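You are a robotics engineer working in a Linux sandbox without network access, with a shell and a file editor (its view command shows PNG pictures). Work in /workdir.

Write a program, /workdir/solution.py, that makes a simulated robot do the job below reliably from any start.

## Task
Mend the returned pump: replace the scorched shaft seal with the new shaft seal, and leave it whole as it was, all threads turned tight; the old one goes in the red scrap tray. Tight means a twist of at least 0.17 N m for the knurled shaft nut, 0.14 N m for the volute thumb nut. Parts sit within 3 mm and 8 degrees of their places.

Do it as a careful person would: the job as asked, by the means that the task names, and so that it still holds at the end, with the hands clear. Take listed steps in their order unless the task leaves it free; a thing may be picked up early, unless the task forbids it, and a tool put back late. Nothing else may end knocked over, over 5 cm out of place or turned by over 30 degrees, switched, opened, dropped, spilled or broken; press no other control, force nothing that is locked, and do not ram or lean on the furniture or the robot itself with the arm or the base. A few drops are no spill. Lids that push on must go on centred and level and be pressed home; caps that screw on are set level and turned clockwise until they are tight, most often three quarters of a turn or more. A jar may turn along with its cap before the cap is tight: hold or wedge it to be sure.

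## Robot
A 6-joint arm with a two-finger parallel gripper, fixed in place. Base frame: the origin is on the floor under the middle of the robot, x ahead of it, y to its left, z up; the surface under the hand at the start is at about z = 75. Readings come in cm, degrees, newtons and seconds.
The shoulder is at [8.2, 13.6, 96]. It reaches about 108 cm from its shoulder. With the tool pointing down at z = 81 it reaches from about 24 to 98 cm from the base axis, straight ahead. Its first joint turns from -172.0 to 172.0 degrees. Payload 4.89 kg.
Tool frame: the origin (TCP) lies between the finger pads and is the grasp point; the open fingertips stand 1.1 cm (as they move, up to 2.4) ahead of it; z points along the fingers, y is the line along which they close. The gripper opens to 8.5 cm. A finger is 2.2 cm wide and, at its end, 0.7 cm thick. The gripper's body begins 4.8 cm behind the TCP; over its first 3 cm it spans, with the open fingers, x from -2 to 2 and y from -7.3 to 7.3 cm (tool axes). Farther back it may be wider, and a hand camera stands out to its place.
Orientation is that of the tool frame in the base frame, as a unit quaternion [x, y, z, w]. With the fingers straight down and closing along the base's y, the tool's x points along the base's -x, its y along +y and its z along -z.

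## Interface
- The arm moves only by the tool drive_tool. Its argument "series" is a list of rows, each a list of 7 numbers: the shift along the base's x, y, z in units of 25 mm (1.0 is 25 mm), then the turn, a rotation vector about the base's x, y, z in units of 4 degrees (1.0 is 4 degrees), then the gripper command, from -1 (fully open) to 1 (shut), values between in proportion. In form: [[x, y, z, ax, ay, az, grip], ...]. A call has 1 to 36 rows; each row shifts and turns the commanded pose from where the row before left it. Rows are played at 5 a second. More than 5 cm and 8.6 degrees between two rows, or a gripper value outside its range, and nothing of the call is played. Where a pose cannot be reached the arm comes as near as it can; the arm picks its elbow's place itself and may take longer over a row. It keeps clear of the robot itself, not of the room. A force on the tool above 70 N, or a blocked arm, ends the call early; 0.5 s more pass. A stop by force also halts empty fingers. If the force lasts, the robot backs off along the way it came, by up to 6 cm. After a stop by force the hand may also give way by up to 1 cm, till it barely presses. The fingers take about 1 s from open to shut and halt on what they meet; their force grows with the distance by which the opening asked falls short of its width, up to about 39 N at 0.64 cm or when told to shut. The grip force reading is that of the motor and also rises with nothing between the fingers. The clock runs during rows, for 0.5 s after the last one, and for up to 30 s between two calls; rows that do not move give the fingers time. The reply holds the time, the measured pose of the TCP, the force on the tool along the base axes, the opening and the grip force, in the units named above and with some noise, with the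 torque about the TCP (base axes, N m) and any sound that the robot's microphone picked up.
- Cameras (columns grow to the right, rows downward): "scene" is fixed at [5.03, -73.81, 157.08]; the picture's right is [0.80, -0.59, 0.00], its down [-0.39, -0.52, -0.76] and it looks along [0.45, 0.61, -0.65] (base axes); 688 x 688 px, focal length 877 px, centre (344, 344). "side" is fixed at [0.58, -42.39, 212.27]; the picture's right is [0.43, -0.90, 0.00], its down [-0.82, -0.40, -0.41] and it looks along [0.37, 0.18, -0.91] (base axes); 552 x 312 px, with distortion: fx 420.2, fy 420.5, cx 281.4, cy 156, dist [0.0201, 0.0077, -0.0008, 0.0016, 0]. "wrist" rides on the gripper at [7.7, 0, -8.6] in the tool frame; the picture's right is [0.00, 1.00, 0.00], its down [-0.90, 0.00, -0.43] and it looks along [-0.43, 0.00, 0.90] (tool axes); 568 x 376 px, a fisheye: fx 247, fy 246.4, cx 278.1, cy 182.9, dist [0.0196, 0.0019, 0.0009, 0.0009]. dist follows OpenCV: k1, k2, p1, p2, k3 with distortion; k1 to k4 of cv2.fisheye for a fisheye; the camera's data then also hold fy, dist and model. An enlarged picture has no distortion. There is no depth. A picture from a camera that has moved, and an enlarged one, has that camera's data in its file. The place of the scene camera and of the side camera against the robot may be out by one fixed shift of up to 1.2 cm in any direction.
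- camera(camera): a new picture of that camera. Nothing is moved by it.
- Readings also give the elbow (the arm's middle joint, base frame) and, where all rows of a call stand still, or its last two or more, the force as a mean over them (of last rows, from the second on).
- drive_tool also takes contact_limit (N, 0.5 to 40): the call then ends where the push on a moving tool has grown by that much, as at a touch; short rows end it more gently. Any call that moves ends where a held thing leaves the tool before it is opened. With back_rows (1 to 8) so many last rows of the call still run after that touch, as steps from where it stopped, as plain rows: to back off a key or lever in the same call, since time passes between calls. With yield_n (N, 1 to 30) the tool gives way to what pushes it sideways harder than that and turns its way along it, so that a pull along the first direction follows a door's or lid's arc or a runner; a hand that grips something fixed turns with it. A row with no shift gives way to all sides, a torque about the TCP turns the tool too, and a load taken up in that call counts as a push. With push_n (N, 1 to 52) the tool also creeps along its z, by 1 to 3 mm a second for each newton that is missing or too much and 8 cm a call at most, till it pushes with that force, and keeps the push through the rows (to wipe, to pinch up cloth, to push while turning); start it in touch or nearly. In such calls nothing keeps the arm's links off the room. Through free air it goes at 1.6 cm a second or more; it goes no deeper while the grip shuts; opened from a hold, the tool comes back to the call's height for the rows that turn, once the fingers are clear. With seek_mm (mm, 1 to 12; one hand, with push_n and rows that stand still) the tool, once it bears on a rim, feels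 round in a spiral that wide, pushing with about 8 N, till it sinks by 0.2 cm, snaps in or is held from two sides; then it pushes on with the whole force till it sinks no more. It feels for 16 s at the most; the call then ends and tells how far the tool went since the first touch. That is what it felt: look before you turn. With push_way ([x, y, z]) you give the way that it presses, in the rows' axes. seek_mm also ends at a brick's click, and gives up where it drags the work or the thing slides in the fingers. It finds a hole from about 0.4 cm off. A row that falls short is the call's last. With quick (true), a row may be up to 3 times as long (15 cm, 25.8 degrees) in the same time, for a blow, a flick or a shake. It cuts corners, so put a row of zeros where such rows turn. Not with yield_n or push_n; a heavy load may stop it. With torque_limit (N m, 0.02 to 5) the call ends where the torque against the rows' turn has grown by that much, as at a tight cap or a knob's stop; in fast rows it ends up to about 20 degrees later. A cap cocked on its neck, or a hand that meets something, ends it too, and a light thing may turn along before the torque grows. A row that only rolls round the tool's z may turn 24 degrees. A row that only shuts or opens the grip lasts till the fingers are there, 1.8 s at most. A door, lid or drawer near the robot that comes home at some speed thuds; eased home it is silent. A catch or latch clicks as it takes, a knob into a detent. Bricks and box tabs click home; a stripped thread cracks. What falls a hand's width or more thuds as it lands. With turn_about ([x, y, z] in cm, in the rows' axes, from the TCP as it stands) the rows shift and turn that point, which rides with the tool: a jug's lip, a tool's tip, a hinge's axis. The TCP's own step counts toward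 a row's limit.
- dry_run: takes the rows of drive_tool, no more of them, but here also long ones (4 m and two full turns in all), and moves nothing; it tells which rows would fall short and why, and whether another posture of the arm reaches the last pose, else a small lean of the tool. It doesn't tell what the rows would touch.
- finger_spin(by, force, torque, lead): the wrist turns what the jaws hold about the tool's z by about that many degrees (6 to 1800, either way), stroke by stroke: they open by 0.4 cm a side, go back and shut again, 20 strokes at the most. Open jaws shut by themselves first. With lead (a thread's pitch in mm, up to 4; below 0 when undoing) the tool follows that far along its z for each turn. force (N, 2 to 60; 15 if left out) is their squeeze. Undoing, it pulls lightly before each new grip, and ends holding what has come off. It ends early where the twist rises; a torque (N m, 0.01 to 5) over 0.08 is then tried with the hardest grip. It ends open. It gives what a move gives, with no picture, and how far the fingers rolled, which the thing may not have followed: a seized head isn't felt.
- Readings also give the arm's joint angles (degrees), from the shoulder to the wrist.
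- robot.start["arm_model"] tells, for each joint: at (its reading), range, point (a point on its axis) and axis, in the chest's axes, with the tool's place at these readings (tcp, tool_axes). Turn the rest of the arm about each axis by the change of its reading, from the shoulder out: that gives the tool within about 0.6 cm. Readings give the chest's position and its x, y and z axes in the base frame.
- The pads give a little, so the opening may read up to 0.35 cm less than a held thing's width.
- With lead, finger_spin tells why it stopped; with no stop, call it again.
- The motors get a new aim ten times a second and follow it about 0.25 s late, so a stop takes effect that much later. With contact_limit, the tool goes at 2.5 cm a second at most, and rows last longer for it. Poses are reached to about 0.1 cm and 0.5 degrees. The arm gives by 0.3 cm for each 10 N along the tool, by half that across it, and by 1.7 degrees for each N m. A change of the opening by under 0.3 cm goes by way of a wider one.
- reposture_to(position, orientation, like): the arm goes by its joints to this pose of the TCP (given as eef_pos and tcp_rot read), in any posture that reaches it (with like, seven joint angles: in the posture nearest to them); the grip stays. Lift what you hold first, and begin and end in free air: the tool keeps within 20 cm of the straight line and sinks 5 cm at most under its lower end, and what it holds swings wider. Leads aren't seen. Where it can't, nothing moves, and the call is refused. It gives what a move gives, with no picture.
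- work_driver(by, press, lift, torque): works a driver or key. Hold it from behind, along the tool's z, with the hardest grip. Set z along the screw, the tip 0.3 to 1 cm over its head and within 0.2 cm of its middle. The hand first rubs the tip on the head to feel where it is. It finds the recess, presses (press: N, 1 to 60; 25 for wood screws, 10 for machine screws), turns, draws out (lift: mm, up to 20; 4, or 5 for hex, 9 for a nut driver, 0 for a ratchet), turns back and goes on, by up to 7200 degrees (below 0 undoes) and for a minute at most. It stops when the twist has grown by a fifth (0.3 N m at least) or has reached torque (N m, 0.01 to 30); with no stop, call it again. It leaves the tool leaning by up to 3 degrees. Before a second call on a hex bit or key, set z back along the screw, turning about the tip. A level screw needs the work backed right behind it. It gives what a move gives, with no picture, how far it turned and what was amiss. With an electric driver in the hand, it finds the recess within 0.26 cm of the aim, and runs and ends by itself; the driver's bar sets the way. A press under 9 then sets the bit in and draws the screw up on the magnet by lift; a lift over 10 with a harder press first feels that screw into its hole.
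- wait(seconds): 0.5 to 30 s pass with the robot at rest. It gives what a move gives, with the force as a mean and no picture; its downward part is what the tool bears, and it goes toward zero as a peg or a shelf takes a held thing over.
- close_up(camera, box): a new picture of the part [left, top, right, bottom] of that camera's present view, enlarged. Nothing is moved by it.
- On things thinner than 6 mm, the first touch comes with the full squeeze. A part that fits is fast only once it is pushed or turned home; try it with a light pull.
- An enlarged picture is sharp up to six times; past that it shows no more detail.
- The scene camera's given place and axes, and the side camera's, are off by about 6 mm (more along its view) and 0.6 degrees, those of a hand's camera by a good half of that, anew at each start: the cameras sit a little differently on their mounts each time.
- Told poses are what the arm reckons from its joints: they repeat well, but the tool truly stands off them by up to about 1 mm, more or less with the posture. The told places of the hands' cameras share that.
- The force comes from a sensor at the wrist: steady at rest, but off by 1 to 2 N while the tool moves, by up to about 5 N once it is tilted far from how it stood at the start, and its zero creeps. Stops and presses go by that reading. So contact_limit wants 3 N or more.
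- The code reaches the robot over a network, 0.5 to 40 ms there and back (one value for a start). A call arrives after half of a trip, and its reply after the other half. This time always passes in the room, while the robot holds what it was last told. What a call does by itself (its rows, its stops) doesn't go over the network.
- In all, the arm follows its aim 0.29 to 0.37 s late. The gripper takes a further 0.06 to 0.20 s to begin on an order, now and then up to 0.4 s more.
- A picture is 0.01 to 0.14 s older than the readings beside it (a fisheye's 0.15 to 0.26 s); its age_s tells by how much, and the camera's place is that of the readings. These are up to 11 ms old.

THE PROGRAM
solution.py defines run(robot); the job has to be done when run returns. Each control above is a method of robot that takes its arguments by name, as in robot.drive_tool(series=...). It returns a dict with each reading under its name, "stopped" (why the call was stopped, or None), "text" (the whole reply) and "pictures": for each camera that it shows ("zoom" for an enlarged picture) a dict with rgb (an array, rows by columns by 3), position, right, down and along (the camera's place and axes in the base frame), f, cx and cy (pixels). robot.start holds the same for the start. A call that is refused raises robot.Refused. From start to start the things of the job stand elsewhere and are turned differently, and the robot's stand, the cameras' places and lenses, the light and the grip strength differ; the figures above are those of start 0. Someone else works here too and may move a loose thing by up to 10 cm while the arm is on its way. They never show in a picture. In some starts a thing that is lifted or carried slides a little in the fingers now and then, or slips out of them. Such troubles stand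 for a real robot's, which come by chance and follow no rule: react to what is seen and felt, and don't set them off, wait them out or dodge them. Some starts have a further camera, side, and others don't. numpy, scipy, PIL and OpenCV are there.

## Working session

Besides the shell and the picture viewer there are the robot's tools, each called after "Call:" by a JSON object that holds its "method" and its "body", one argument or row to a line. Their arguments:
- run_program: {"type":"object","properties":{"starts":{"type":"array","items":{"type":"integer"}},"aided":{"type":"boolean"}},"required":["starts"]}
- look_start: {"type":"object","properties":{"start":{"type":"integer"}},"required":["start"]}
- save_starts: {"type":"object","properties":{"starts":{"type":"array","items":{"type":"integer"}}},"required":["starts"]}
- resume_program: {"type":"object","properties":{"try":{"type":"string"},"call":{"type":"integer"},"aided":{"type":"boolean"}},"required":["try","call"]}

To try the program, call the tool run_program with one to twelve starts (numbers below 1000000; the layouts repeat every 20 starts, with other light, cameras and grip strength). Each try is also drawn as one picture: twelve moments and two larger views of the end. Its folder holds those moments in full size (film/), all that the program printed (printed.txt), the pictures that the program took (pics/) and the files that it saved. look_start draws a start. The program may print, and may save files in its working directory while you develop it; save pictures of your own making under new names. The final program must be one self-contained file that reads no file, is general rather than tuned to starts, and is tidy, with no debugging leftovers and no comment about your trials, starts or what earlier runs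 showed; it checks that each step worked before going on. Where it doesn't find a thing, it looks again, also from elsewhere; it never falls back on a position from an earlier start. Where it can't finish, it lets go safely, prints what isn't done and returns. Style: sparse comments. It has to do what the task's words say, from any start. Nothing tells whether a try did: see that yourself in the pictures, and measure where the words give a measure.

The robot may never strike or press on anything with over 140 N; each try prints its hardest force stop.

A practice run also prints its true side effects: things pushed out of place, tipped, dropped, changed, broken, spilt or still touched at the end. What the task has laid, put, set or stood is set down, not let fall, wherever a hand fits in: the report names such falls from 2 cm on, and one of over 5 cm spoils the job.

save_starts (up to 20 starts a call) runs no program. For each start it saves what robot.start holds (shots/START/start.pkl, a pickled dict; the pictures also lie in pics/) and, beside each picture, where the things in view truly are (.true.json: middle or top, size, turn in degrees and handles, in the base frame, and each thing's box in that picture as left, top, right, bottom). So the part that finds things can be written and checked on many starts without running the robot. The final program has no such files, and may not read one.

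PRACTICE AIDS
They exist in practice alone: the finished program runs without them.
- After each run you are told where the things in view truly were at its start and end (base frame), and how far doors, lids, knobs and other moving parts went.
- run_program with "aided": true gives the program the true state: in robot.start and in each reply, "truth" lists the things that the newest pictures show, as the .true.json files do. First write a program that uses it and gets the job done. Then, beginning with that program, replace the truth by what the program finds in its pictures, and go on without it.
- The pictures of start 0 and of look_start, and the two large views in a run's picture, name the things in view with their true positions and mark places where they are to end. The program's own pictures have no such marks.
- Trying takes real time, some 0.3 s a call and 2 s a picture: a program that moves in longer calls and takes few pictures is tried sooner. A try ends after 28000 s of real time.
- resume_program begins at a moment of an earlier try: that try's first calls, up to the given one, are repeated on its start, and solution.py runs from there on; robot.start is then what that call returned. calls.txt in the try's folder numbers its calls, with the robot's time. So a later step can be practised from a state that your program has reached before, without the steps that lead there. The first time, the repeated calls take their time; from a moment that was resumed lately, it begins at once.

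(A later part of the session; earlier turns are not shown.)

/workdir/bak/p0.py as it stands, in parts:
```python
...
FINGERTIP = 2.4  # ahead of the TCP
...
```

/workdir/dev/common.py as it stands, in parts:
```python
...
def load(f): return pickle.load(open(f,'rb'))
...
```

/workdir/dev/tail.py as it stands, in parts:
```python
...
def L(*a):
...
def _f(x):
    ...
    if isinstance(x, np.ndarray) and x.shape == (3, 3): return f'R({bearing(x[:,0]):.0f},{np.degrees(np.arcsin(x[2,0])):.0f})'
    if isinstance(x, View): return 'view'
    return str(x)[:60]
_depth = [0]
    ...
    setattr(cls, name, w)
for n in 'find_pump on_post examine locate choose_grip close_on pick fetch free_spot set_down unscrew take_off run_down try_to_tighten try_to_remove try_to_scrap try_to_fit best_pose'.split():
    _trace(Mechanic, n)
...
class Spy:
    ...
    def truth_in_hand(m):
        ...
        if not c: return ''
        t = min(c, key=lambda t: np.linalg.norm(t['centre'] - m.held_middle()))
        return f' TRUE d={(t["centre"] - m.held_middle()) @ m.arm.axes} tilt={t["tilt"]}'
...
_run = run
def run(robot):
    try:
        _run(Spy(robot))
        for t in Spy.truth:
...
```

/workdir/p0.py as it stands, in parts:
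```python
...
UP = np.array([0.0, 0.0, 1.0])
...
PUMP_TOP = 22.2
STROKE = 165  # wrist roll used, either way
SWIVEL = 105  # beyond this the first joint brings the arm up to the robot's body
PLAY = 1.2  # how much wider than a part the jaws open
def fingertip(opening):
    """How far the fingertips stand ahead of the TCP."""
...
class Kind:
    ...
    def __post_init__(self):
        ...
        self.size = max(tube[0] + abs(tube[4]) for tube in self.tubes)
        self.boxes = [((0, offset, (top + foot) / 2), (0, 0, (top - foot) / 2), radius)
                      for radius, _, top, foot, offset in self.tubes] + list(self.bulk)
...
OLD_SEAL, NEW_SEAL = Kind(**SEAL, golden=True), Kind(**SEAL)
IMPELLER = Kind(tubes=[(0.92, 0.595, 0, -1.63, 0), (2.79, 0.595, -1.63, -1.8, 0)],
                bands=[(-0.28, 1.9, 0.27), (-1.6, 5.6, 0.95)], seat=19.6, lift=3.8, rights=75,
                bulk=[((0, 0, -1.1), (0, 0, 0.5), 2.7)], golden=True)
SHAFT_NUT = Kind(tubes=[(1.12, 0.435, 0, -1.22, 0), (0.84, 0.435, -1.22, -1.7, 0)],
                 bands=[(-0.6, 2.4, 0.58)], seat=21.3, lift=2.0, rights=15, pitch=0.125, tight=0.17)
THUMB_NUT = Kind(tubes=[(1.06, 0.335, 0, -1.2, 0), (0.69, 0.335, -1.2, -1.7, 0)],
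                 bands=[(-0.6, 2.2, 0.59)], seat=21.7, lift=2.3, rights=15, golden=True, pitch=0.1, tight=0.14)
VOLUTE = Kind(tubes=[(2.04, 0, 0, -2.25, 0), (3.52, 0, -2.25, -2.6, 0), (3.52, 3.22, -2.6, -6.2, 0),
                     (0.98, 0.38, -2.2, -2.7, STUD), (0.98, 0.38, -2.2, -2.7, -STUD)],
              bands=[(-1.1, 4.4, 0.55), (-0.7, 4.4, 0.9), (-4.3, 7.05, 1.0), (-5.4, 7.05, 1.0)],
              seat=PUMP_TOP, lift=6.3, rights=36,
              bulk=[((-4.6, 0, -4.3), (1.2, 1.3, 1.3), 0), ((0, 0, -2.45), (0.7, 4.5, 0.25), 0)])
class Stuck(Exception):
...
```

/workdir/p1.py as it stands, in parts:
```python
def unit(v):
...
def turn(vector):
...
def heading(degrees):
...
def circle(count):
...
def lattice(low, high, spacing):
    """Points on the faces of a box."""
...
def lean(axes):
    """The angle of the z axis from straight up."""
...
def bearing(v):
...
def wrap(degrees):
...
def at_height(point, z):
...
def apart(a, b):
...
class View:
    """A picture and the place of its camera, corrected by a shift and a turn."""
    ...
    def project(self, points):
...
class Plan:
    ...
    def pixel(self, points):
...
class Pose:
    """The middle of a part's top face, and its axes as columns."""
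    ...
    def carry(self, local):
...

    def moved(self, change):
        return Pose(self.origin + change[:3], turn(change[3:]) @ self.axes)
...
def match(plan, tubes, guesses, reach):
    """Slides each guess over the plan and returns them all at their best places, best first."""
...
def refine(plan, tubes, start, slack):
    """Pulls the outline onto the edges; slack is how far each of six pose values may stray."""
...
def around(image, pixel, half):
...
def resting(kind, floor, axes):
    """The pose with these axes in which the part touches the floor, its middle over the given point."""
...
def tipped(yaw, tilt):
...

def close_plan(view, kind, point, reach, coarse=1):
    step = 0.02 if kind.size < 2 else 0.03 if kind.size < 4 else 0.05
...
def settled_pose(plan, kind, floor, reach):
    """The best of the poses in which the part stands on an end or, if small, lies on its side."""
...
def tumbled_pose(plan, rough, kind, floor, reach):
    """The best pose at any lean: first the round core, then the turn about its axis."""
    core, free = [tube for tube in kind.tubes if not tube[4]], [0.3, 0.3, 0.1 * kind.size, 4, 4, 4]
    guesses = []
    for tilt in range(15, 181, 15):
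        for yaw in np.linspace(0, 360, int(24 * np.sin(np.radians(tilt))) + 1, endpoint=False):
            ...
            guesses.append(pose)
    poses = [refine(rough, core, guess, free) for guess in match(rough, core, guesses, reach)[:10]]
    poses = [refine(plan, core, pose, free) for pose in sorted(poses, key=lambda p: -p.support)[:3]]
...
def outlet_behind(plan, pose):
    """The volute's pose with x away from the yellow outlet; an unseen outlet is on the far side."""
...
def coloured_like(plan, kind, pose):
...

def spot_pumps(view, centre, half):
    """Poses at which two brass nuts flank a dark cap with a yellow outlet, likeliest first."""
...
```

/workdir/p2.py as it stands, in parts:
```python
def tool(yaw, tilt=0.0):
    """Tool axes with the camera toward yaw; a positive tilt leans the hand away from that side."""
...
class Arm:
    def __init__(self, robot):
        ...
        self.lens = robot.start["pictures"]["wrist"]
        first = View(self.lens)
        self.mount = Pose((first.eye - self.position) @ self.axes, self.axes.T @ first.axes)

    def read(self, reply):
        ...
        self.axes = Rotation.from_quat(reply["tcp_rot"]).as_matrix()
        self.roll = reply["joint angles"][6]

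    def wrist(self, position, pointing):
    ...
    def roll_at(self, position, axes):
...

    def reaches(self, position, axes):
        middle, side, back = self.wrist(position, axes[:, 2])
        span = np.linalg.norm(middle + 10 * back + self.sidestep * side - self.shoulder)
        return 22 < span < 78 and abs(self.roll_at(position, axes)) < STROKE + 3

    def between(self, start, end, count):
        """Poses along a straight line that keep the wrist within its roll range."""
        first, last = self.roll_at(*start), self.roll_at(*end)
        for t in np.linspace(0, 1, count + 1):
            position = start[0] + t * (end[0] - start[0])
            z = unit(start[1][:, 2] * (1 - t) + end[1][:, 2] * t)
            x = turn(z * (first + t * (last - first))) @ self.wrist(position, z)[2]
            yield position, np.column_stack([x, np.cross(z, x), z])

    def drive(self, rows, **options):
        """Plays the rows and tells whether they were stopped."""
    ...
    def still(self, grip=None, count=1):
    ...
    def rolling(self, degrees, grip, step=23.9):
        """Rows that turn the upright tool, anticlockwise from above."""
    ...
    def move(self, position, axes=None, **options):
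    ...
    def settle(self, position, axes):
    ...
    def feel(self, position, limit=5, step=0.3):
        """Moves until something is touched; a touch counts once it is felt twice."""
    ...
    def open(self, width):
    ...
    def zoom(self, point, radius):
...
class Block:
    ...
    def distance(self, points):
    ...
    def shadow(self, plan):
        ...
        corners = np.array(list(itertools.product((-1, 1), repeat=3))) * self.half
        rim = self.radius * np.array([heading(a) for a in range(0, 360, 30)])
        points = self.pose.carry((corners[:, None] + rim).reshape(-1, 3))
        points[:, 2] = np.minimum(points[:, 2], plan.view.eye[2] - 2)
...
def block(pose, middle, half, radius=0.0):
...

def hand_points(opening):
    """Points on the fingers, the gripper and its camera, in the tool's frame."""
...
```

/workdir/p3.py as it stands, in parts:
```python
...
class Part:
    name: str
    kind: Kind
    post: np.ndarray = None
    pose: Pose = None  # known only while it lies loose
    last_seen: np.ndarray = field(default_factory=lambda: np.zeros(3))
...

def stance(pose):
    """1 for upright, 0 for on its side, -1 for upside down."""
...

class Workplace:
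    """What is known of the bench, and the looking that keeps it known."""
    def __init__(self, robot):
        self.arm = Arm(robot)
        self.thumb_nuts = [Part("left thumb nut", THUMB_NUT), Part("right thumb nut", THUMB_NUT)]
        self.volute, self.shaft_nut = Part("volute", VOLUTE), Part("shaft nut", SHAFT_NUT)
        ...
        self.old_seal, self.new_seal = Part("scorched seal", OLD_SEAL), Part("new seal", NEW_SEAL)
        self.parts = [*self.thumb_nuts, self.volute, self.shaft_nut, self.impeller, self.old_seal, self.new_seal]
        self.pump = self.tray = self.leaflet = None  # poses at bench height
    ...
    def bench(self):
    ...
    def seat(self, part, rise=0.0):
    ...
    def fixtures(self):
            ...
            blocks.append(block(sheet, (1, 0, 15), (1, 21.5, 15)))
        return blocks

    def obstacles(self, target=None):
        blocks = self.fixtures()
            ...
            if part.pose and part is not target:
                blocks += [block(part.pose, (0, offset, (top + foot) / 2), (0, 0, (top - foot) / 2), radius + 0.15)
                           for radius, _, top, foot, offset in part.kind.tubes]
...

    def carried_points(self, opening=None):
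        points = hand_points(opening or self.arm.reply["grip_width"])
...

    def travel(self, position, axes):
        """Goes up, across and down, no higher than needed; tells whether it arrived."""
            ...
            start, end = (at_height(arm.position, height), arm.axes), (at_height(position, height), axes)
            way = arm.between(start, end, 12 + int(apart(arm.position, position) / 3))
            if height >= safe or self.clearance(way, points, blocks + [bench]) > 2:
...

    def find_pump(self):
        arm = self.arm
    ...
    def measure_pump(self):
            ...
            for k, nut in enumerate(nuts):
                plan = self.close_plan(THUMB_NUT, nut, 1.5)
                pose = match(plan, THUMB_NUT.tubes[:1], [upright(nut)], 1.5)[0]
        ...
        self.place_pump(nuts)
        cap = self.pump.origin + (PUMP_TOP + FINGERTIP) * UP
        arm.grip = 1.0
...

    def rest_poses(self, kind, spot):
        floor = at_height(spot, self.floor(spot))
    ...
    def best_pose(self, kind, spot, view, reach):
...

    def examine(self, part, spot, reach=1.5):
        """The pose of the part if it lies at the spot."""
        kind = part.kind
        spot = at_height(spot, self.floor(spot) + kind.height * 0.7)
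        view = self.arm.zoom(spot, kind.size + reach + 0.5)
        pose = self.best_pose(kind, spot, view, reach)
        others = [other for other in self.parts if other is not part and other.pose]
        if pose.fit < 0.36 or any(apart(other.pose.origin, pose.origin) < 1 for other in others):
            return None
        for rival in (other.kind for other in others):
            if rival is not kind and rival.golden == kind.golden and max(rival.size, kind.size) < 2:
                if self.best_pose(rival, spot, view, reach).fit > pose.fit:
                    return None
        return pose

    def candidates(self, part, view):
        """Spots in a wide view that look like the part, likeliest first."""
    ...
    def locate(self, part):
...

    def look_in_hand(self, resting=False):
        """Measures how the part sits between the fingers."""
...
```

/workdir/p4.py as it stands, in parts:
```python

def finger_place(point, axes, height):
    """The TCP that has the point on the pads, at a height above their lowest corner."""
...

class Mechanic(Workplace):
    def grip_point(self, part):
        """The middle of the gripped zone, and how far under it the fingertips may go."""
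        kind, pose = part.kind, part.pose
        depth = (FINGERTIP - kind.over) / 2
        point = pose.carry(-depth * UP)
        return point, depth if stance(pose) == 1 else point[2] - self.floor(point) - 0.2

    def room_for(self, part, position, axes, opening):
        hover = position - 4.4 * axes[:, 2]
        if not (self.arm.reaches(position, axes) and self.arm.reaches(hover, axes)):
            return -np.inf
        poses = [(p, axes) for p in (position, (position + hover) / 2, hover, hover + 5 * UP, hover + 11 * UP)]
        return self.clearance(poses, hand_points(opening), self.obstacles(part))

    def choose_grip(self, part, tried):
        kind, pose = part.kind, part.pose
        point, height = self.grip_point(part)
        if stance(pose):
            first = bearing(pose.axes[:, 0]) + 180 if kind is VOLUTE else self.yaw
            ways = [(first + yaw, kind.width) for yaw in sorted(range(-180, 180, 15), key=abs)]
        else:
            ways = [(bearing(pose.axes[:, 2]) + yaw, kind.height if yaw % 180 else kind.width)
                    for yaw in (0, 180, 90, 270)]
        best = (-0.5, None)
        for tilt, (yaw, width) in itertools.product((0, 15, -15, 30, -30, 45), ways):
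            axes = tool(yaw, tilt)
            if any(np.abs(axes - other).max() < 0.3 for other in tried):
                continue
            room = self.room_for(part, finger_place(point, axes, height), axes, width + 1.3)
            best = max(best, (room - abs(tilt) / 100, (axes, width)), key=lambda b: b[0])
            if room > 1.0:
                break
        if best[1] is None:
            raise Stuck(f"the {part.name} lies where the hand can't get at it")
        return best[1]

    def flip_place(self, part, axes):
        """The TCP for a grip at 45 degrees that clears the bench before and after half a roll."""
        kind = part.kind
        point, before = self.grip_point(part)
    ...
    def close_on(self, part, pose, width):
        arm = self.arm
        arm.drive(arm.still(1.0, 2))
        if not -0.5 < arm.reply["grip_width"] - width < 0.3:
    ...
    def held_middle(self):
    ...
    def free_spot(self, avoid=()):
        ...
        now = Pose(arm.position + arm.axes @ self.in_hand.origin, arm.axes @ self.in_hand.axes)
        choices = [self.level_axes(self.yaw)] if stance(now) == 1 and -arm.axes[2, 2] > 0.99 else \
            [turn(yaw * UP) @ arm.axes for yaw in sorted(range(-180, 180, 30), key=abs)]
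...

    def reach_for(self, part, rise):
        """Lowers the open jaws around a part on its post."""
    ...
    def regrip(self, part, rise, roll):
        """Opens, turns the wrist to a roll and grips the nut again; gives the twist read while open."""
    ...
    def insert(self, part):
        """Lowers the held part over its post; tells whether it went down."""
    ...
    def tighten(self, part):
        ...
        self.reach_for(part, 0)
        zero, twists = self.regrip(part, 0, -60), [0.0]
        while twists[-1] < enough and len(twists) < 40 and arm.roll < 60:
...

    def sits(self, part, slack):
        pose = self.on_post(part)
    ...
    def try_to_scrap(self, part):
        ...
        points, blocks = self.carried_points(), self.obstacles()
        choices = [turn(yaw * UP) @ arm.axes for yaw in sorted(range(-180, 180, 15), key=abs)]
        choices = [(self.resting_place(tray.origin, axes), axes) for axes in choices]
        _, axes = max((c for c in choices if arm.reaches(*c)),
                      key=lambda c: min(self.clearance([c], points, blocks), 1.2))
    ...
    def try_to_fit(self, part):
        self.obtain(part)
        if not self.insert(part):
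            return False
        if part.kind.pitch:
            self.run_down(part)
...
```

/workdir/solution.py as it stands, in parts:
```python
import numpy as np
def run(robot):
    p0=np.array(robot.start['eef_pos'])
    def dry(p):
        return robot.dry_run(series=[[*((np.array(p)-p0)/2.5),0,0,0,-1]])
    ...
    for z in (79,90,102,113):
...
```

View /workdir/t.png

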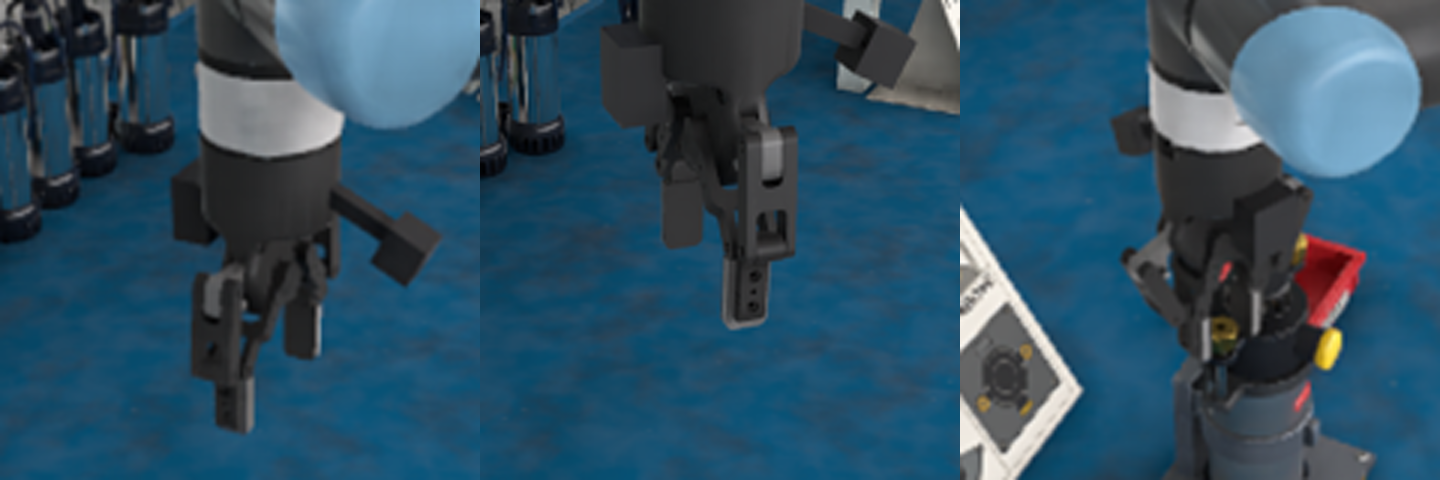

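```bash
cd /workdir && cat > dev/probe_hand.py <<'E'


import pickle
def run(robot):
    arm = Arm(robot)
    cam = View(robot.start["pictures"]["scene"])
    p = cam.eye + 62 * unit(cam.axes[:, 2] + 0.05 * cam.axes[:, 1])
    d = unit(p - cam.eye)
    out = []
    y = d
    z = unit(-UP + (UP @ y) * y)
    a = np.column_stack([np.cross(y, z), y, z])
    for axes, w in ((a, 3.4), (a @ turn(90 * UP), 3.4), (a @ turn(90 * UP), 8.5)):
        arm.move(p + 8 * z, axes, rest=2)
        arm.open(w)
        arm.drive(arm.still(count=3))
        u, v = cam.project(p).astype(int).tolist()
        r = robot.close_up(camera="scene", box=[u - 190, v - 190, u + 190, v + 190])
        out.append((r["pictures"]["zoom"], arm.position, arm.axes, arm.reply["grip_width"]))
        print(arm.position, p + 8 * z)
    pickle.dump(out, open("hand.pkl", "wb"))
E
cat bak/p0.py bak/p1.py bak/p2.py dev/probe_hand.py > solution.py
```

```text
(no output)
```

Call:
{"method": "run_program", "body": {
  "starts": [0],
  "aided": true
}}

```text
start 0: the program ran to its end; ended at 17 s after 12 calls; force stops 0; side effects: none; picture: runs/019_start0/film.png
truly, at the start (base frame, cm): new shaft seal middle [47.2, -5.1, 75.9], turned -42.0 degrees; pump volute middle [45.9, -23.0, 94.1], turned -90.0 degrees; knurled shaft nut middle [47.0, -23.0, 95.4], turned -90.0 degrees; volute thumb nut middle [47.0, -17.6, 95.8], turned -90.0 degrees; volute thumb nut middle [47.0, -28.4, 95.8], turned -90.0 degrees; red scrap tray top [55.0, -44.0, 75.4], turned -90.0 degrees
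truly, at the end (base frame, cm): new shaft seal middle [47.2, -5.1, 75.9], turned -42.0 degrees; pump volute middle [45.9, -23.0, 94.1], turned -90.0 degrees; volute thumb nut middle [47.0, -17.6, 95.8], turned -90.0 degrees; volute thumb nut middle [47.0, -28.4, 95.8], turned -90.0 degrees; red scrap tray top [55.0, -44.0, 75.4], turned -90.0 degrees; red scrap tray middle [55.0, -44.0, 76.7], turned -90.0 degrees
[ 28.66 -41.83 108.86] [ 28.63066321 -41.89446204 108.78499889]
[ 28.64 -41.9  108.78] [ 28.63066321 -41.89446204 108.78499889]
[ 28.63 -41.89 108.79] [ 28.63066321 -41.89446204 108.78499889]
```

```bash
cd /workdir && cat > dev/t8.py <<'E'
import sys,pickle,cv2,numpy as np
sys.path.insert(0,'/workdir')
from clean import View
from vw import sheet
out=pickle.load(open('runs/019_start0/hand.pkl','rb'))
ims=[]
S=28
for k,(pic,p,A,w) in enumerate(out):
    v=View(pic)
    a=np.arange(-12*S,12*S)/S; z=np.arange(-21*S,4*S)/S
    X,Z=np.meshgrid(a,z)
    pts=p+X[...,None]*A[:,0 if k==0 else 1]+Z[...,None]*A[:,2]
    im=cv2.remap(v.rgb,v.project(pts).astype(np.float32),None,cv2.INTER_CUBIC)
    im=(255*(im/255.)**0.6).astype(np.uint8).copy()
    for x in range(-12,12,2):
        cv2.line(im,((x+12)*S,0),((x+12)*S,25*S),(255,255,0),1); cv2.putText(im,str(x),((x+12)*S+2,25*S-4),0,0.4,(255,255,255),1)
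    for x in range(-20,4,2):
        cv2.line(im,(0,(x+21)*S),(24*S,(x+21)*S),(255,255,0),1); cv2.putText(im,str(x),(0,(x+21)*S-2),0,0.4,(255,255,255),1)
    ims.append(im)
sheet(ims[:2],2,700)
E
python3 dev/t8.py
```

```text
(no output)
```

View /workdir/t.png

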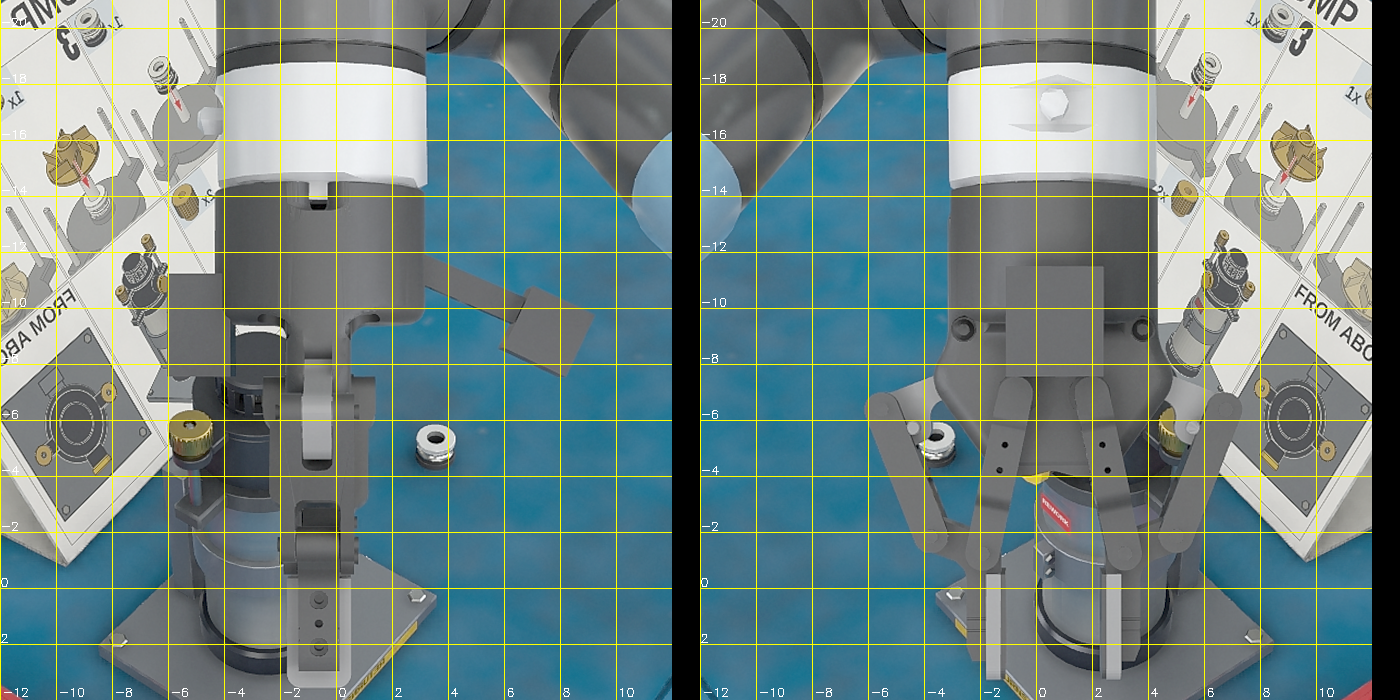

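```bash
cd /workdir && sed -n 10,50p bak/p0.py && python3 - <<'E'
import pickle,numpy as np
st=pickle.load(open('shots/0/start.pkl','rb'))
m=st['arm_model']
for k in m: print(k, np.round(m[k],1).tolist())
import clean
for k in ('OLD_SEAL','IMPELLER','SHAFT_NUT','THUMB_NUT','VOLUTE'):
    K=getattr(clean,k); print(k,K.over,K.opening,K.size,len(K.points))
E
```

```text
UP = np.array([0.0, 0.0, 1.0])
BENCH = 75.0  # first guess of its height
STUD = 5.4  # from the shaft to either stud
PUMP_TOP = 22.2
FINGERTIP = 2.4  # ahead of the TCP
STROKE = 165  # wrist roll used, either way


@dataclass
class Kind:
    tubes: list  # radius, bore, top, foot, sideways offset
    width: float  # where it is gripped
    over: float  # TCP above its top in that grip
    opening: float
    seat: float  # its top above the bench when fitted
    lift: float  # from its seat to clear of its post
    golden: bool = False
    pitch: float = 0.0
    tight: float = 0.0

    @property
    def height(self):
        return -min(tube[3] for tube in self.tubes)

    @property
    def size(self):
        return max(tube[0] + abs(tube[4]) for tube in self.tubes)


SEAL_TUBES = [(1.25, 0.61, 0, -0.42, 0), (1.29, 0.61, -1.2, -1.8, 0)]
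OLD_SEAL = Kind(SEAL_TUBES, 2.6, 0.85, 3.8, 17.8, 5.6, golden=True)
NEW_SEAL = Kind(SEAL_TUBES, 2.6, 0.85, 3.8, 17.8, 5.6)
IMPELLER = Kind([(0.92, 0.595, 0, -1.63, 0), (2.79, 0.595, -1.63, -1.8, 0)],
                1.9, 1.85, 3.0, 19.6, 3.8, golden=True)
SHAFT_NUT = Kind([(1.12, 0.435, 0, -1.36, 0), (0.75, 0.435, -1.36, -1.7, 0)],
                 2.4, 1.2, 3.5, 21.3, 2.0, pitch=0.125, tight=0.17)
THUMB_NUT = Kind([(1.06, 0.335, 0, -1.22, 0), (0.65, 0.335, -1.22, -1.7, 0)],
                 2.2, 1.2, 3.3, 21.7, 2.3, golden=True, pitch=0.1, tight=0.14)
VOLUTE = Kind([(2.04, 0, 0, -2.25, 0), (3.52, 0, -2.25, -6.2, 0),
               (0.98, 0.38, -2.2, -2.7, STUD), (0.98, 0.38, -2.2, -2.7, -STUD)],
              4.4, 0.5, 5.8, PUMP_TOP, 6.3)
at [-9.1, -12.5, 0.0, 93.4, 80.9, 90.0, -9.0]
range [[-170.0, 170.0], [-95.0, 112.0], [0.0, 0.0], [2.0, 164.0], [-66.0, 273.0], [-170.0, 170.0], [-175.0, 175.0]]
point [[6.0, 0.0, 0.0], [8.2, 13.6, 0.0], [8.2, 13.6, 0.0], [-3.0, 2.1, 41.5], [35.2, -4.0, 47.7], [37.2, 8.6, 47.7], [47.1, 7.0, 37.7]]
axis [[0.0, 0.0, 1.0], [0.2, 1.0, 0.0], [0.0, 0.0, 0.0], [0.2, 1.0, 0.0], [-0.2, -1.0, 0.0], [-1.0, 0.2, -0.0], [0.0, -0.0, -1.0]]Traceback (most recent call last):
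  File "<stdin>", line 4, in <module>
    return _wrapfunc(a, 'round', decimals=decimals, out=out)
    return _wrapit(obj, method, *args, **kwds)
    result = getattr(arr, method)(*args, **kwds)
numpy._core._exceptions._UFuncOutputCastingError: Cannot cast ufunc 'multiply' output from dtype('float64') to dtype('bool') with casting rule 'same_kind'
```

```bash
cd /workdir && python3 - <<'E'
import re
def sub(f,a,b,n=1):
    s=open(f).read(); assert s.count(a)>=1,(f,a); assert n==0 or s.count(a)==n,(f,a,s.count(a)); open(f,'w').write(s.replace(a,b))
def cut(f,a,b,new):
    s=open(f).read(); i=s.index(a); j=s.index(b,i) if b else len(s); open(f,'w').write(s[:i]+new+s[j:])
sub('p0.py',"        self.boxes = [(","        self.standoff = 3.4 + 0.8 * self.size\n        self.boxes = [(")
sub('p1.py','''    def moved(self, change):''','''    def compose(self, local):
        return Pose(self.carry(local.origin), self.axes @ local.axes)

    def relative_to(self, frame):
        return Pose((self.origin - frame.origin) @ frame.axes, frame.axes.T @ self.axes, self.fit)

    def moved(self, change):''')
cut('p1.py','    guesses = []\n    for tilt in range(15','    poses = [refine(rough','''    guesses = [resting(kind, floor, tipped(yaw, tilt)) for tilt in range(15, 181, 15)
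               for yaw in np.linspace(0, 360, int(24 * np.sin(np.radians(tilt))) + 1, endpoint=False)]
''')
sub('p1.py','''def spot_pumps(''','''def best_pose(view, kind, floor, reach):
    """The likeliest pose of a loose part near a point of the floor."""
    centre = floor + 0.7 * kind.height * UP
    plan = close_plan(view, kind, centre, reach)
    pose = settled_pose(plan, kind, floor, reach)
    if pose.fit < 0.5:
        other = tumbled_pose(plan, close_plan(view, kind, centre, reach, 2.4), kind, floor, reach)
        if other.fit > 0.4 and other.support > pose.support + 0.5:
            pose = other
    pose.fit *= coloured_like(plan, kind, pose)
    return outlet_behind(plan, pose) if kind is VOLUTE else pose


def spot_pumps(''')

# p2
sub('p2.py','''        first = View(self.lens)
        self.mount = Pose((first.eye - self.position) @ self.axes, self.axes.T @ first.axes)
''','''        first = View(self.lens)
        self.mount = Pose(first.eye, first.axes).relative_to(self.pose)
''')
sub('p2.py','''        self.roll = reply["joint angles"][6]
''','''        self.pose = Pose(self.position, self.axes)
        self.roll = reply["joint angles"][6]
''')
cut('p2.py','    def reaches(','    def between(','''    def reaches(self, position, axes):
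        middle, side, back = self.wrist(position, axes[:, 2])
        span = np.linalg.norm(middle + 10 * back + self.sidestep * side - self.shoulder)
        return (22 < span < 78 and abs(wrap(bearing(side) + 90)) < SWIVEL
                and abs(self.roll_at(position, axes)) < STROKE + 3)

    def links(self, position, axes):
        """Points along the middle of the wrist and the forearm."""
        middle, side, back = self.wrist(position, axes[:, 2])
        wrist = [middle + a * back + b * side for a, b in ((-3, 0), (3, 0), (10, -3), (10, 5), (10, self.sidestep))]
        half = (self.shoulder - wrist[-1]) / 2
        forearm = half + unit(np.cross(half, side)) * np.sqrt(max(41 ** 2 - half @ half, 0))
        return np.array(wrist + [wrist[-1] + share * forearm for share in (0.15, 0.3, 0.45)])

''')
sub('p2.py','''        rim = self.radius * np.array([heading(a) for a in range(0, 360, 30)])
        points = self.pose.carry((corners[:, None] + rim).reshape(-1, 3))''','''        points = self.pose.carry((corners[:, None] + self.radius * circle(12)).reshape(-1, 3))''')
cut('p2.py','def hand_points(',None,'''def hand_boxes(narrow, wide):
    """Lowest and highest corners of the hand's +y half, in the tool's frame, over a range of openings."""
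    inner, outer, tip = narrow / 2, wide / 2, fingertip(narrow)
    return [((-1.1, inner, tip - 4), (1.1, outer + 0.8, tip)),  # finger
            ((-1.7, 0.7 * inner, -5), (1.7, outer + 3.2, tip - 3.9)),  # knuckle
            ((-2, 0, -10.5), (2, min(outer + 5, 7.3), -4.8)),  # palm and links
            ((-3.8, 0, -20), (3.8, 3.8, -10.4)),  # flange
            ((3, 0, -12.8), (9.7, 1.5, -8.6)),  # camera
            ((-5.4, 0, -12.3), (-2, 1.7, -8.6))]  # box opposite the camera


@lru_cache
def hand_points(opening):
    points = np.vstack([lattice(low, high, 1.8) for low, high in hand_boxes(opening, opening)])
    return np.vstack([points, points * [1, -1, 1]])


@dataclass
class Grip:
    """A way to take a loose part."""
    tool: Pose  # in the part's frame
    width: float
    gain: int  # 0 only moves the part, 1 turns it toward upright, 2 is fit for work
    release: np.ndarray  # tool axes, up to a yaw, in which to put the part down


def holds(kind, pose, yaw):
    """Cost, tool axes in the part's frame, band, gain and release of each way to hold a part."""
    tipped_by = lean(pose.axes)
    first = 180 if kind is VOLUTE else bearing((UP if 5 < tipped_by < 175 else heading(yaw)) @ pose.axes)
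    aims = [aim for aim in (*np.linspace(0, kind.rights, 4), 90) if aim < tipped_by - 10 - aim / 9]
    for spin, angle in itertools.product(range(-180, 180, 15), np.arange(-180, 180, 7.5)):
        local = tool(first + spin, angle)
        axes = pose.axes @ local
        slant = 180 - lean(axes)
        for rank, band in enumerate(kind.bands if slant < 61 and axes[2, 0] > -0.55 else ()):
            cost = slant + 10 * rank + abs(spin) / 20 + 40 * abs(axes[2, 1]) + 60 * max(-axes[2, 0], 0)
            if kind is OLD_SEAL:
                yield cost, local, band, 2 * (slant < 8), axes
            elif rank == angle == 0 and (kind is not VOLUTE or abs(spin) <= 30):
                yield cost, local, band, 2, tool(0)
            else:
                yield cost + 1000, local, band, 0, axes
                for aim in aims:
                    tilt = angle - np.sign(angle) * aim
                    if -46 < tilt < 61:
                        yield cost + 100 + abs(tilt) / 2 + 2 * aim, local, band, 1, tool(0, tilt)
    if kind.size < 2 and 60 < tipped_by < 120:
        for side, tilt in itertools.product((-90, 90), range(-30, 46, 15)):
            axes = tool(bearing(pose.axes[:, 2]) + side, tilt)
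            yield 1000 + abs(tilt), pose.axes.T @ axes, (-kind.height / 2, kind.height, 0.7), 0, axes


def fouls(kind, place, width):
    """Whether the hand would meet the part on its way in, other than with the pads."""
    points = (kind.points - place.origin) @ place.axes
    points[:, 1] = np.abs(points[:, 1])
    return any(((points > (low[0] - 0.25, low[1], -np.inf)) & (points < np.add(high, (0.25, 0.25, 0)))).all(1).any()
               for low, high in hand_boxes(width + 0.2, width + PLAY))


def grips(kind, pose, floor, yaw):
    """The grips that keep the hand off the floor as it takes the part and as it puts it down, best first."""
    sideways, deeper = (a.ravel() for a in np.meshgrid(np.linspace(-0.75, 0.75, 11), np.linspace(-0.5, 0.3, 9)))
    for _, local, (level, width, depth), gain, release in sorted(holds(kind, pose, yaw), key=lambda h: h[0]):
        on_pads = np.column_stack([sideways, 0 * sideways, fingertip(width) - depth - deeper])
        before, after = (
            height - on_pads @ axes[2] + (hand_points(width) @ axes[2]).min() for height, axes in
            ((pose.carry(level * UP)[2] - floor, pose.axes @ local),
             (-((kind.points - level * UP) @ local @ release[2]).min(), release)))
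        cost = np.hypot(sideways, 2 * deeper) + 6 * np.maximum(0.2 - before, 0) + 4 * np.maximum(0.1 - after, 0)
        cost[(before < 0.08) | (after < -0.25) | (depth + deeper < 0.2)] = np.inf
        place = Pose(level * UP - local @ on_pads[cost.argmin()], local)
        if cost.min() < np.inf and not fouls(kind, place, width):
            yield Grip(place, width, gain, release)
''')

# p3
cut('p3.py','def stance(','class Workplace','')
sub('p3.py','''    kind: Kind
    post''','''    kind: Kind
    berth: tuple = (0, 0, 0)  # where it is best parked, in the pump's frame
    post''')
cut('p3.py','        self.thumb_nuts = [','        self.parts = [','''        self.thumb_nuts = [Part("left thumb nut", THUMB_NUT, (-4, 42, 0)),
                           Part("right thumb nut", THUMB_NUT, (4, 42, 0))]
        self.volute = Part("volute", VOLUTE, (-4, 30, 0))
        self.shaft_nut = Part("shaft nut", SHAFT_NUT, (-6, 18, 0))
        self.impeller = Part("impeller", IMPELLER, (-4, 12, 0))
        self.old_seal = Part("scorched seal", OLD_SEAL, (-4, -14, 0))
        self.new_seal = Part("new seal", NEW_SEAL, (0, 18, 0))
''')
cut('p3.py','                blocks += [block(part.pose, (0, offset','        return blocks\n\n    def carried','''                blocks += [block(part.pose, middle, half, radius + 0.15) for middle, half, radius in part.kind.boxes]
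''')
cut('p3.py','    def carried_points','    def travel','''    def carried_points(self):
        points = hand_points(round(self.arm.reply["grip_width"], 1))
        return np.vstack([points, self.in_hand.carry(self.held.kind.points)]) if self.held else points

    def allows(self, position, axes):
        """Whether the arm reaches the pose without leaning into the unknown back of the bench."""
        tip, wrist = (np.array([position, position - self.arm.neck * axes[:, 2]]) - self.pump.origin) @ self.pump.axes
        return self.arm.reaches(position, axes) and wrist[0] < max(10, tip[0] + 3)

    def clearance(self, poses, points, blocks):
        hand = np.vstack([position + points @ axes.T for position, axes in poses])
        links = np.vstack([self.arm.links(*pose) for pose in poses])
        gaps = [min(b.distance(hand).min(), 2 * (b.distance(links).min() - 4)) for b in blocks]
        return min(*gaps, 2 * (links[:, 2].min() - self.bench - 5))

''')
sub('p3.py',"way = arm.between(start, end, 12 + int(apart(arm.position, position) / 3))","way = list(arm.between(start, end, 12 + int(apart(arm.position, position) / 3)))")
cut('p3.py','    def close_plan(','    def find_pump','''    def plan_of(self, kind, point, reach):
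        return close_plan(self.arm.zoom(point, kind.size + reach + 0.5), kind, point, reach)

''')
sub('p3.py','self.close_plan(','self.plan_of(',0)
sub('p3.py','(PUMP_TOP + FINGERTIP)','(PUMP_TOP + fingertip(0))')
cut('p3.py','    def rest_poses','    def candidates','''    def examine(self, part, spot, reach=1.5):
        """The pose of the part if it lies at the spot."""
        kind, floor = part.kind, at_height(spot, self.floor(spot))
        view = self.arm.zoom(floor + 0.7 * kind.height * UP, kind.size + reach + 0.5)
        pose = best_pose(view, kind, floor, reach)
        others = [other for other in self.parts if other is not part and other.pose]
        if pose.fit < 0.36 or any(apart(other.middle(other.pose), part.middle(pose)) < 1 for other in others):
            return None
        for rival in {other.kind for other in others} - {kind}:
            if rival.golden == kind.golden and max(rival.size, kind.size) < 2:
                if best_pose(view, rival, floor, reach).support > pose.support:
                    return None
        return pose

''')
cut('p3.py','    def look_in_hand',None,'''    def held_pose(self):
        return self.arm.pose.compose(self.in_hand)

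    def look_in_hand(self, resting=False):
        """Measures how the part sits between the fingers; one that has moved has most likely sunk or swung."""
        arm, kind, expected = self.arm, self.held.kind, self.held_pose()
        plan = self.plan_of(kind, expected.origin, 0.8)
        yaw = 2.0 * (kind is VOLUTE or 10 < lean(expected.axes) < 170)
        pose = refine(plan, kind.tubes, match(plan, kind.tubes, [expected], 0.8)[0], [0.3, 0.3, 0, 0, 0, yaw])
        if not resting and (apart(pose.origin, expected.origin) > 0.06 or pose.fit < 0.8 * self.in_hand.fit):
            guesses = [expected.moved(np.r_[0, 0, -drop, tilt * arm.axes[:, 1]])
                       for drop in np.arange(0, 0.9, 0.12) for tilt in range(-24, 25, 6)]
            poses = [refine(plan, kind.tubes, guess, [0.02, 0.02, 0.3, *(2 * np.abs(arm.axes[:2, 1])), yaw])
                     for guess in match(plan, kind.tubes, guesses, 0.07)[:3]]
            best = max(poses, key=lambda p: p.fit)
            pose = best if best.fit > 0.85 * pose.fit else pose
        if pose.fit > 0.25:
            self.in_hand = pose.relative_to(arm.pose)
''')

# p4
cut('p4.py','def finger_place','    def reach_for','''class Mechanic(Workplace):
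    def room_for(self, part, grip):
        place = part.pose.compose(grip.tool)
        position, axes = place.origin, place.axes
        hover = position - part.kind.standoff * axes[:, 2]
        if not (self.allows(position, axes) and self.allows(hover, axes)):
            return -np.inf
        way = (position, position + 4 * UP, (position + hover) / 2, hover, hover + 5 * UP, hover + 11 * UP)
        return self.clearance([(p, axes) for p in way], hand_points(grip.width + PLAY), self.obstacles(part))

    def choose_grip(self, part, tried):
        best, most = None, -0.3
        for grip in grips(part.kind, part.pose, self.floor(part.middle(part.pose)), self.yaw):
            if all(np.abs(part.pose.axes @ grip.tool.axes - axes).max() > 0.3 for axes in tried):
                room = self.room_for(part, grip)
                if room > 0.8:
                    return grip
                if room > most + 0.05:
                    best, most = grip, room
        if best is None:
            raise Stuck(f"the {part.name} lies where the hand can't get at it")
        return best

    def close_on(self, part, pose, width):
        arm = self.arm
        arm.drive(arm.still(1.0, 2))
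        if not -0.5 < arm.reply["grip_width"] - width < 0.3:
            arm.open(width + PLAY)
            return False
        part.last_seen, part.pose = pose.origin, None
        self.held, arm.held_width = part, arm.reply["grip_width"]
        self.in_hand = pose.relative_to(arm.pose)
        self.look_in_hand(resting=True)
        return True

    def let_go(self):
        arm, part, self.held = self.arm, self.held, None
        if part:
            part.last_seen = arm.position
            arm.open(min(max(part.kind.opening, arm.reply["grip_width"] + PLAY), 8.5))
        arm.move(arm.position - (part.kind.standoff if part else 4.4) * arm.axes[:, 2], step=2, rest=1)

    def stayed(self, part):
        """Takes a closer look at a loose part and tells whether it lies as was thought."""
        before, part.last_seen = part.pose, part.middle(part.pose)
        now = part.pose = self.examine(part, part.last_seen)
        if not now or now.axes[:, 2] @ before.axes[:, 2] < 0.985:
            return False
        if part.kind is not VOLUTE:
            now.axes = turn(np.degrees(np.cross(before.axes[:, 2], now.axes[:, 2]))) @ before.axes
        return apart(now.origin, before.origin) < 0.6 and now.axes[:, 0] @ before.axes[:, 0] > 0.98

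    def pick(self, part):
        """Takes hold of a loose part and gives the grip used."""
        arm, tried = self.arm, []
        for _ in range(8):
            if not part.pose:
                self.locate(part)
            grip = self.choose_grip(part, tried)
            place = part.pose.compose(grip.tool)
            arm.open(grip.width + PLAY)
            if not self.travel(place.carry(-part.kind.standoff * UP), place.axes):
                tried.append(place.axes)
            elif self.stayed(part):
                place = part.pose.compose(grip.tool)
                arm.move(place.carry((1.4 - part.kind.standoff) * UP), place.axes)
                if not arm.feel(place.carry(-0.7 * UP), step=0.5):
                    arm.settle(place.carry(-0.7 * UP), place.axes)
                    arm.feel(place.origin)
                if np.linalg.norm(arm.position - place.origin) > 0.35:
                    tried.append(place.axes)
                elif self.close_on(part, part.pose, grip.width):
                    return grip
                arm.move(place.carry(-part.kind.standoff * UP), step=2, rest=1)
        raise Stuck(f"the {part.name} could not be picked up")

    def fetch(self, part):
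        """Ends holding the part fit for work, after standing it up if it has tumbled."""
        self.locate(part)
        for _ in range(8):
            grip = self.pick(part)
            if grip.gain == 2:
                return
            self.park(grip.release)
        raise Stuck(f"the {part.name} could not be stood upright")

    def resting_place(self, spot, axes):
        """The TCP at which the held part, or else a fingertip, is down at the spot."""
        part = (self.in_hand.carry(self.held.kind.points) @ axes[2]).min()
        hand = (hand_points(round(self.arm.held_width, 1)) @ axes[2]).min() - 0.1
        return at_height(spot - axes @ self.held.middle(self.in_hand), self.floor(spot) - min(part, hand))

    def level_axes(self):
        """Tool axes that hold the part upright, and the volute turned as it sits on the pump."""
        axes = tool(self.yaw)
        if self.held.kind is VOLUTE:
            axes = tool(2 * self.yaw - 180 - bearing(axes @ self.in_hand.axes[:, 0]))
        swing = np.degrees(np.cross(axes @ self.in_hand.axes[:, 2], UP))
        return turn(swing) @ axes if 2.5 < np.linalg.norm(swing) < 35 else axes

    def yaws_of(self, axes):
        """The axes turned all the way round, those nearest to the present ones first."""
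        turned = [turn(yaw * UP) @ axes for yaw in range(0, 360, 15)]
        return sorted(turned, key=lambda a: -a[:, 1] @ self.arm.axes[:, 1])

    def free_spot(self, release, avoid):
        """A bare spot for the held part, with room to take it again, and the tool axes."""
        part, kind = self.held, self.held.kind
        points, blocks = self.carried_points(), self.obstacles()
        choices = [self.level_axes()] if release is None else self.yaws_of(release)

        def laid(spot, axes):
            return replace(part, pose=Pose(self.resting_place(spot, axes), axes).compose(self.in_hand))

        spots = [self.pump.carry(np.array([back, side, 0.0])) for back in range(-8, 9, 2) for side in range(-44, 57, 2)]
        spots.sort(key=lambda spot: apart(spot, self.pump.carry(np.array(part.berth))))
        pose = laid(spots[0], choices[0]).pose
        sequels = [] if lean(pose.axes) < kind.rights + 5 else list(itertools.islice(
            (grip for grip in grips(kind, pose, self.floor(spots[0]), self.yaw) if grip.gain), 12))
        others = [(other.middle(other.pose), other.kind.size + 4.5) for other in self.parts if other.pose]
        others += [(spot, 4.5) for spot in avoid] + [(self.tray.origin, 11)]
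        for spot in spots:
            margin = max(around(margins, plan.pixel(spot), 0) for plan, margins in self.bare)
            if margin < kind.size + 3 or any(apart(spot, other) < kind.size + gap for other, gap in others):
                continue
            for axes in choices:
                position = self.resting_place(spot, axes)
                way = [position + rise * UP for rise in (0, 5, 11)] + [position - kind.standoff * axes[:, 2]]
                if not all(self.allows(p, a) for p, a in ((position, axes), (way[-1], axes), (way[1], tool(self.yaw)))):
                    continue
                if self.clearance([(p, axes) for p in way], points, blocks) > 2.5:
                    if not sequels or any(self.room_for(laid(spot, axes), grip) > 1.5 for grip in sequels):
                        return spot, axes
        raise Stuck(f"there is no free spot for the {part.name}")

    def set_down(self, spot, axes):
        """Lowers the held part until it is felt to stand; tells whether it did."""
        arm, part, tilted = self.arm, self.held, lean(axes) < 165
        if not self.travel(self.resting_place(spot, axes) + 1.5 * UP, axes):
            return False
        if not tilted:
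            self.look_in_hand()
        position = self.resting_place(spot, axes)
        arm.feel(position - 0.8 * UP, limit=4, step=0.25)
        if arm.position[2] > position[2] + 0.7:
            arm.move(position + 4 * UP)
            return False
        part.pose = self.held_pose()
        self.let_go()
        spot = part.middle(part.pose)
        if tilted:
            self.travel(at_height(spot, self.bench + part.kind.size + 9), tool(self.yaw))
        part.last_seen, part.pose = spot, self.examine(part, spot, 1.5 + tilted * part.kind.size / 3)
        return True

    def park(self, release=None):
        blocked = []
        while len(blocked) < 4:
            spot, axes = self.free_spot(release, blocked)
            if self.set_down(spot, axes):
                return
            blocked.append(spot)
        raise Stuck(f"the {self.held.name} could not be set down")

''')
sub('p4.py','''        arm = self.arm
        return (arm.position + arm.axes @ self.in_hand.origin)[2] - self.seat(self.held).origin[2]''','''        return self.held_pose().origin[2] - self.seat(self.held).origin[2]''')
sub('p4.py','self.level_axes(self.yaw)','self.level_axes()')
cut('p4.py','        zero, twists = self.regrip','    def sits','''        zero, twists = self.regrip(part, 0, -60), [0.0] * 3
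        while np.median(twists[-3:]) < enough and len(twists) < 42 and arm.roll < 60:
            arm.drive(arm.rolling(-12 if max(twists[-3:]) < 0.1 else -4, 1.0) + arm.still(count=2))
            twists.append(arm.reply["torque"][2] - zero)
        arm.open(part.kind.opening)
        self.let_go()
        return np.median(twists[-3:]) >= enough or np.sum(np.array(twists) > 1.15 * part.kind.tight) >= 12

''')
sub('p4.py','''        choices = [turn(yaw * UP) @ arm.axes for yaw in sorted(range(-180, 180, 15), key=abs)]
        choices = [(self.resting_place(tray.origin, axes), axes) for axes in choices]
''','''        choices = [(self.resting_place(tray.origin, axes), axes) for axes in self.yaws_of(arm.axes)]
''')
sub('p4.py','''        if not self.insert(part):
            return False''','''        if not self.insert(part):
            self.park()
            return False''')
sub('dev/tail.py',"try_to_fit best_pose'","try_to_fit stayed'")
sub('dev/tail.py',"m.held_middle()","m.held.middle(m.held_pose())",0)
sub('dev/tail.py',"    if isinstance(x, View): return 'view'","    if isinstance(x, View): return 'view'\n    if isinstance(x, Grip): return f'G(gain{x.gain} w{x.width} ang{180-lean(x.tool.axes):.0f} o{x.tool.origin} rel{_f(x.release)})'")
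sub('dev/tail.py',"_run(Spy(robot))","m=Arm(robot).mount; L('LEVER', (m.origin @ m.axes).round(3).tolist()); _run(Spy(robot))")
E
./mk.sh dev/tail.py; cat > dev/t9.py <<'E'
import sys,time,numpy as np,itertools
sys.path.insert(0,'/workdir')
from clean import *
np.set_printoptions(precision=2, suppress=True, linewidth=200)
fl=np.array([0,0,75.])
for name,kind,tilts in (('thumb',THUMB_NUT,(0,90,180)),('shaft',SHAFT_NUT,(0,90,180)),('seal',NEW_SEAL,(0,90,180)),('old',OLD_SEAL,(0,90,180)),('imp',IMPELLER,(0,90,162,180)),('vol',VOLUTE,(0,90,141,180))):
    for t in tilts:
      for spin in ((0,50,130) if kind is VOLUTE and t%180 else (0,)):
        pose=resting(kind,fl,tipped(20,t)@turn(spin*UP))
        t0=time.time(); gs=list(grips(kind,pose,75,180)); dt=time.time()-t0
        g=gs[0]; A=pose.axes@g.tool.axes
        print(name,t,spin,[sum(x.gain==k for x in gs) for k in range(3)],f'{dt:.1f}s gain{g.gain} w{g.width} slant{180-lean(A):.0f} camz{A[2,0]:.2f} rel{np.degrees(np.arcsin(g.release[2,0])):.0f} aim{lean(g.release@g.tool.axes.T):.0f}',g.tool.origin)
E
python3 dev/t9.py
```

```text
1448 solution.py
thumb 0 0 [288, 0, 24] 0.1s gain2 w2.2 slant0 camz0.00 rel0 aim0 [-0.  -0.   1.2]
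thumb 90 0 [86, 40, 0] 0.1s gain1 w2.2 slant45 camz0.71 rel-45 aim0 [-1.59  0.    0.78]
thumb 180 0 [312, 24, 0] 0.1s gain1 w2.2 slant60 camz0.87 rel-30 aim90 [ 1.36  0.49 -2.3 ]
shaft 0 0 [288, 0, 24] 0.1s gain2 w2.4 slant0 camz0.00 rel0 aim0 [-0.  -0.   1.2]
shaft 90 0 [86, 50, 0] 0.1s gain1 w2.4 slant45 camz0.71 rel-45 aim0 [-1.48  0.    0.88]
shaft 180 0 [312, 48, 0] 0.1s gain1 w2.4 slant52 camz0.79 rel-38 aim90 [ 1.14  0.41 -2.47]
seal 0 0 [288, 0, 24] 0.1s gain2 w2.6 slant0 camz0.00 rel0 aim0 [-0.   -0.    0.84]
seal 90 0 [86, 60, 0] 0.1s gain1 w2.6 slant45 camz0.71 rel-45 aim0 [-1.41  0.    0.72]
seal 180 0 [312, 96, 0] 0.1s gain1 w2.6 slant45 camz0.71 rel-45 aim90 [ 1.23  0.45 -2.63]
old 0 0 [np.int64(240), np.int64(0), np.int64(72)] 0.1s gain2 w2.6 slant0 camz0.00 rel0 aim0 [-0.   -0.    0.84]
old 90 0 [np.int64(80), np.int64(0), np.int64(6)] 0.1s gain2 w2.6 slant0 camz0.00 rel0 aim90 [-1.74  0.   -0.9 ]
old 180 0 [np.int64(240), np.int64(0), np.int64(72)] 0.1s gain2 w2.6 slant0 camz0.00 rel0 aim180 [ 0.    0.   -2.64]
imp 0 0 [36, 0, 24] 0.1s gain2 w1.9 slant0 camz0.00 rel0 aim0 [-0.   -0.    1.85]
imp 90 0 [126, 126, 0] 0.1s gain1 w5.6 slant23 camz0.38 rel-42 aim25 [-0.93  0.   -1.05]
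imp 162 0 [301, 124, 0] 0.1s gain1 w5.6 slant42 camz0.67 rel-45 aim75 [-0.84  0.   -2.09]
imp 180 0 [312, 120, 0] 0.1s gain1 w5.6 slant60 camz0.87 rel-45 aim75 [ 0.72  0.26 -2.22]
vol 0 0 [591, 0, 5] 0.2s gain2 w4.4 slant0 camz0.00 rel0 aim0 [-0.  -0.   0.5]
vol 90 0 [107, 182, 0] 0.2s gain1 w4.4 slant60 camz0.87 rel-30 aim0 [-0.8   0.    0.29]
vol 90 50 [109, 228, 0] 0.2s gain1 w4.4 slant45 camz0.70 rel-45 aim0 [-0.8   0.8   0.03]
vol 90 130 [209, 256, 0] 0.3s gain1 w4.4 slant45 camz0.70 rel-45 aim0 [0.8  0.8  0.03]
vol 141 0 [234, 60, 0] 0.2s gain1 w7.05 slant6 camz0.10 rel-45 aim90 [-0.39  0.   -4.69]
vol 141 50 [272, 70, 0] 0.2s gain1 w7.05 slant3 camz0.02 rel53 aim90 [-0.24  0.24 -5.84]
vol 141 130 [344, 140, 0] 0.3s gain1 w7.05 slant3 camz0.02 rel53 aim90 [ 0.24  0.24 -4.74]
vol 180 0 [333, 85, 0] 0.2s gain1 w7.05 slant45 camz0.71 rel-45 aim90 [-0.39  0.   -4.69]
```

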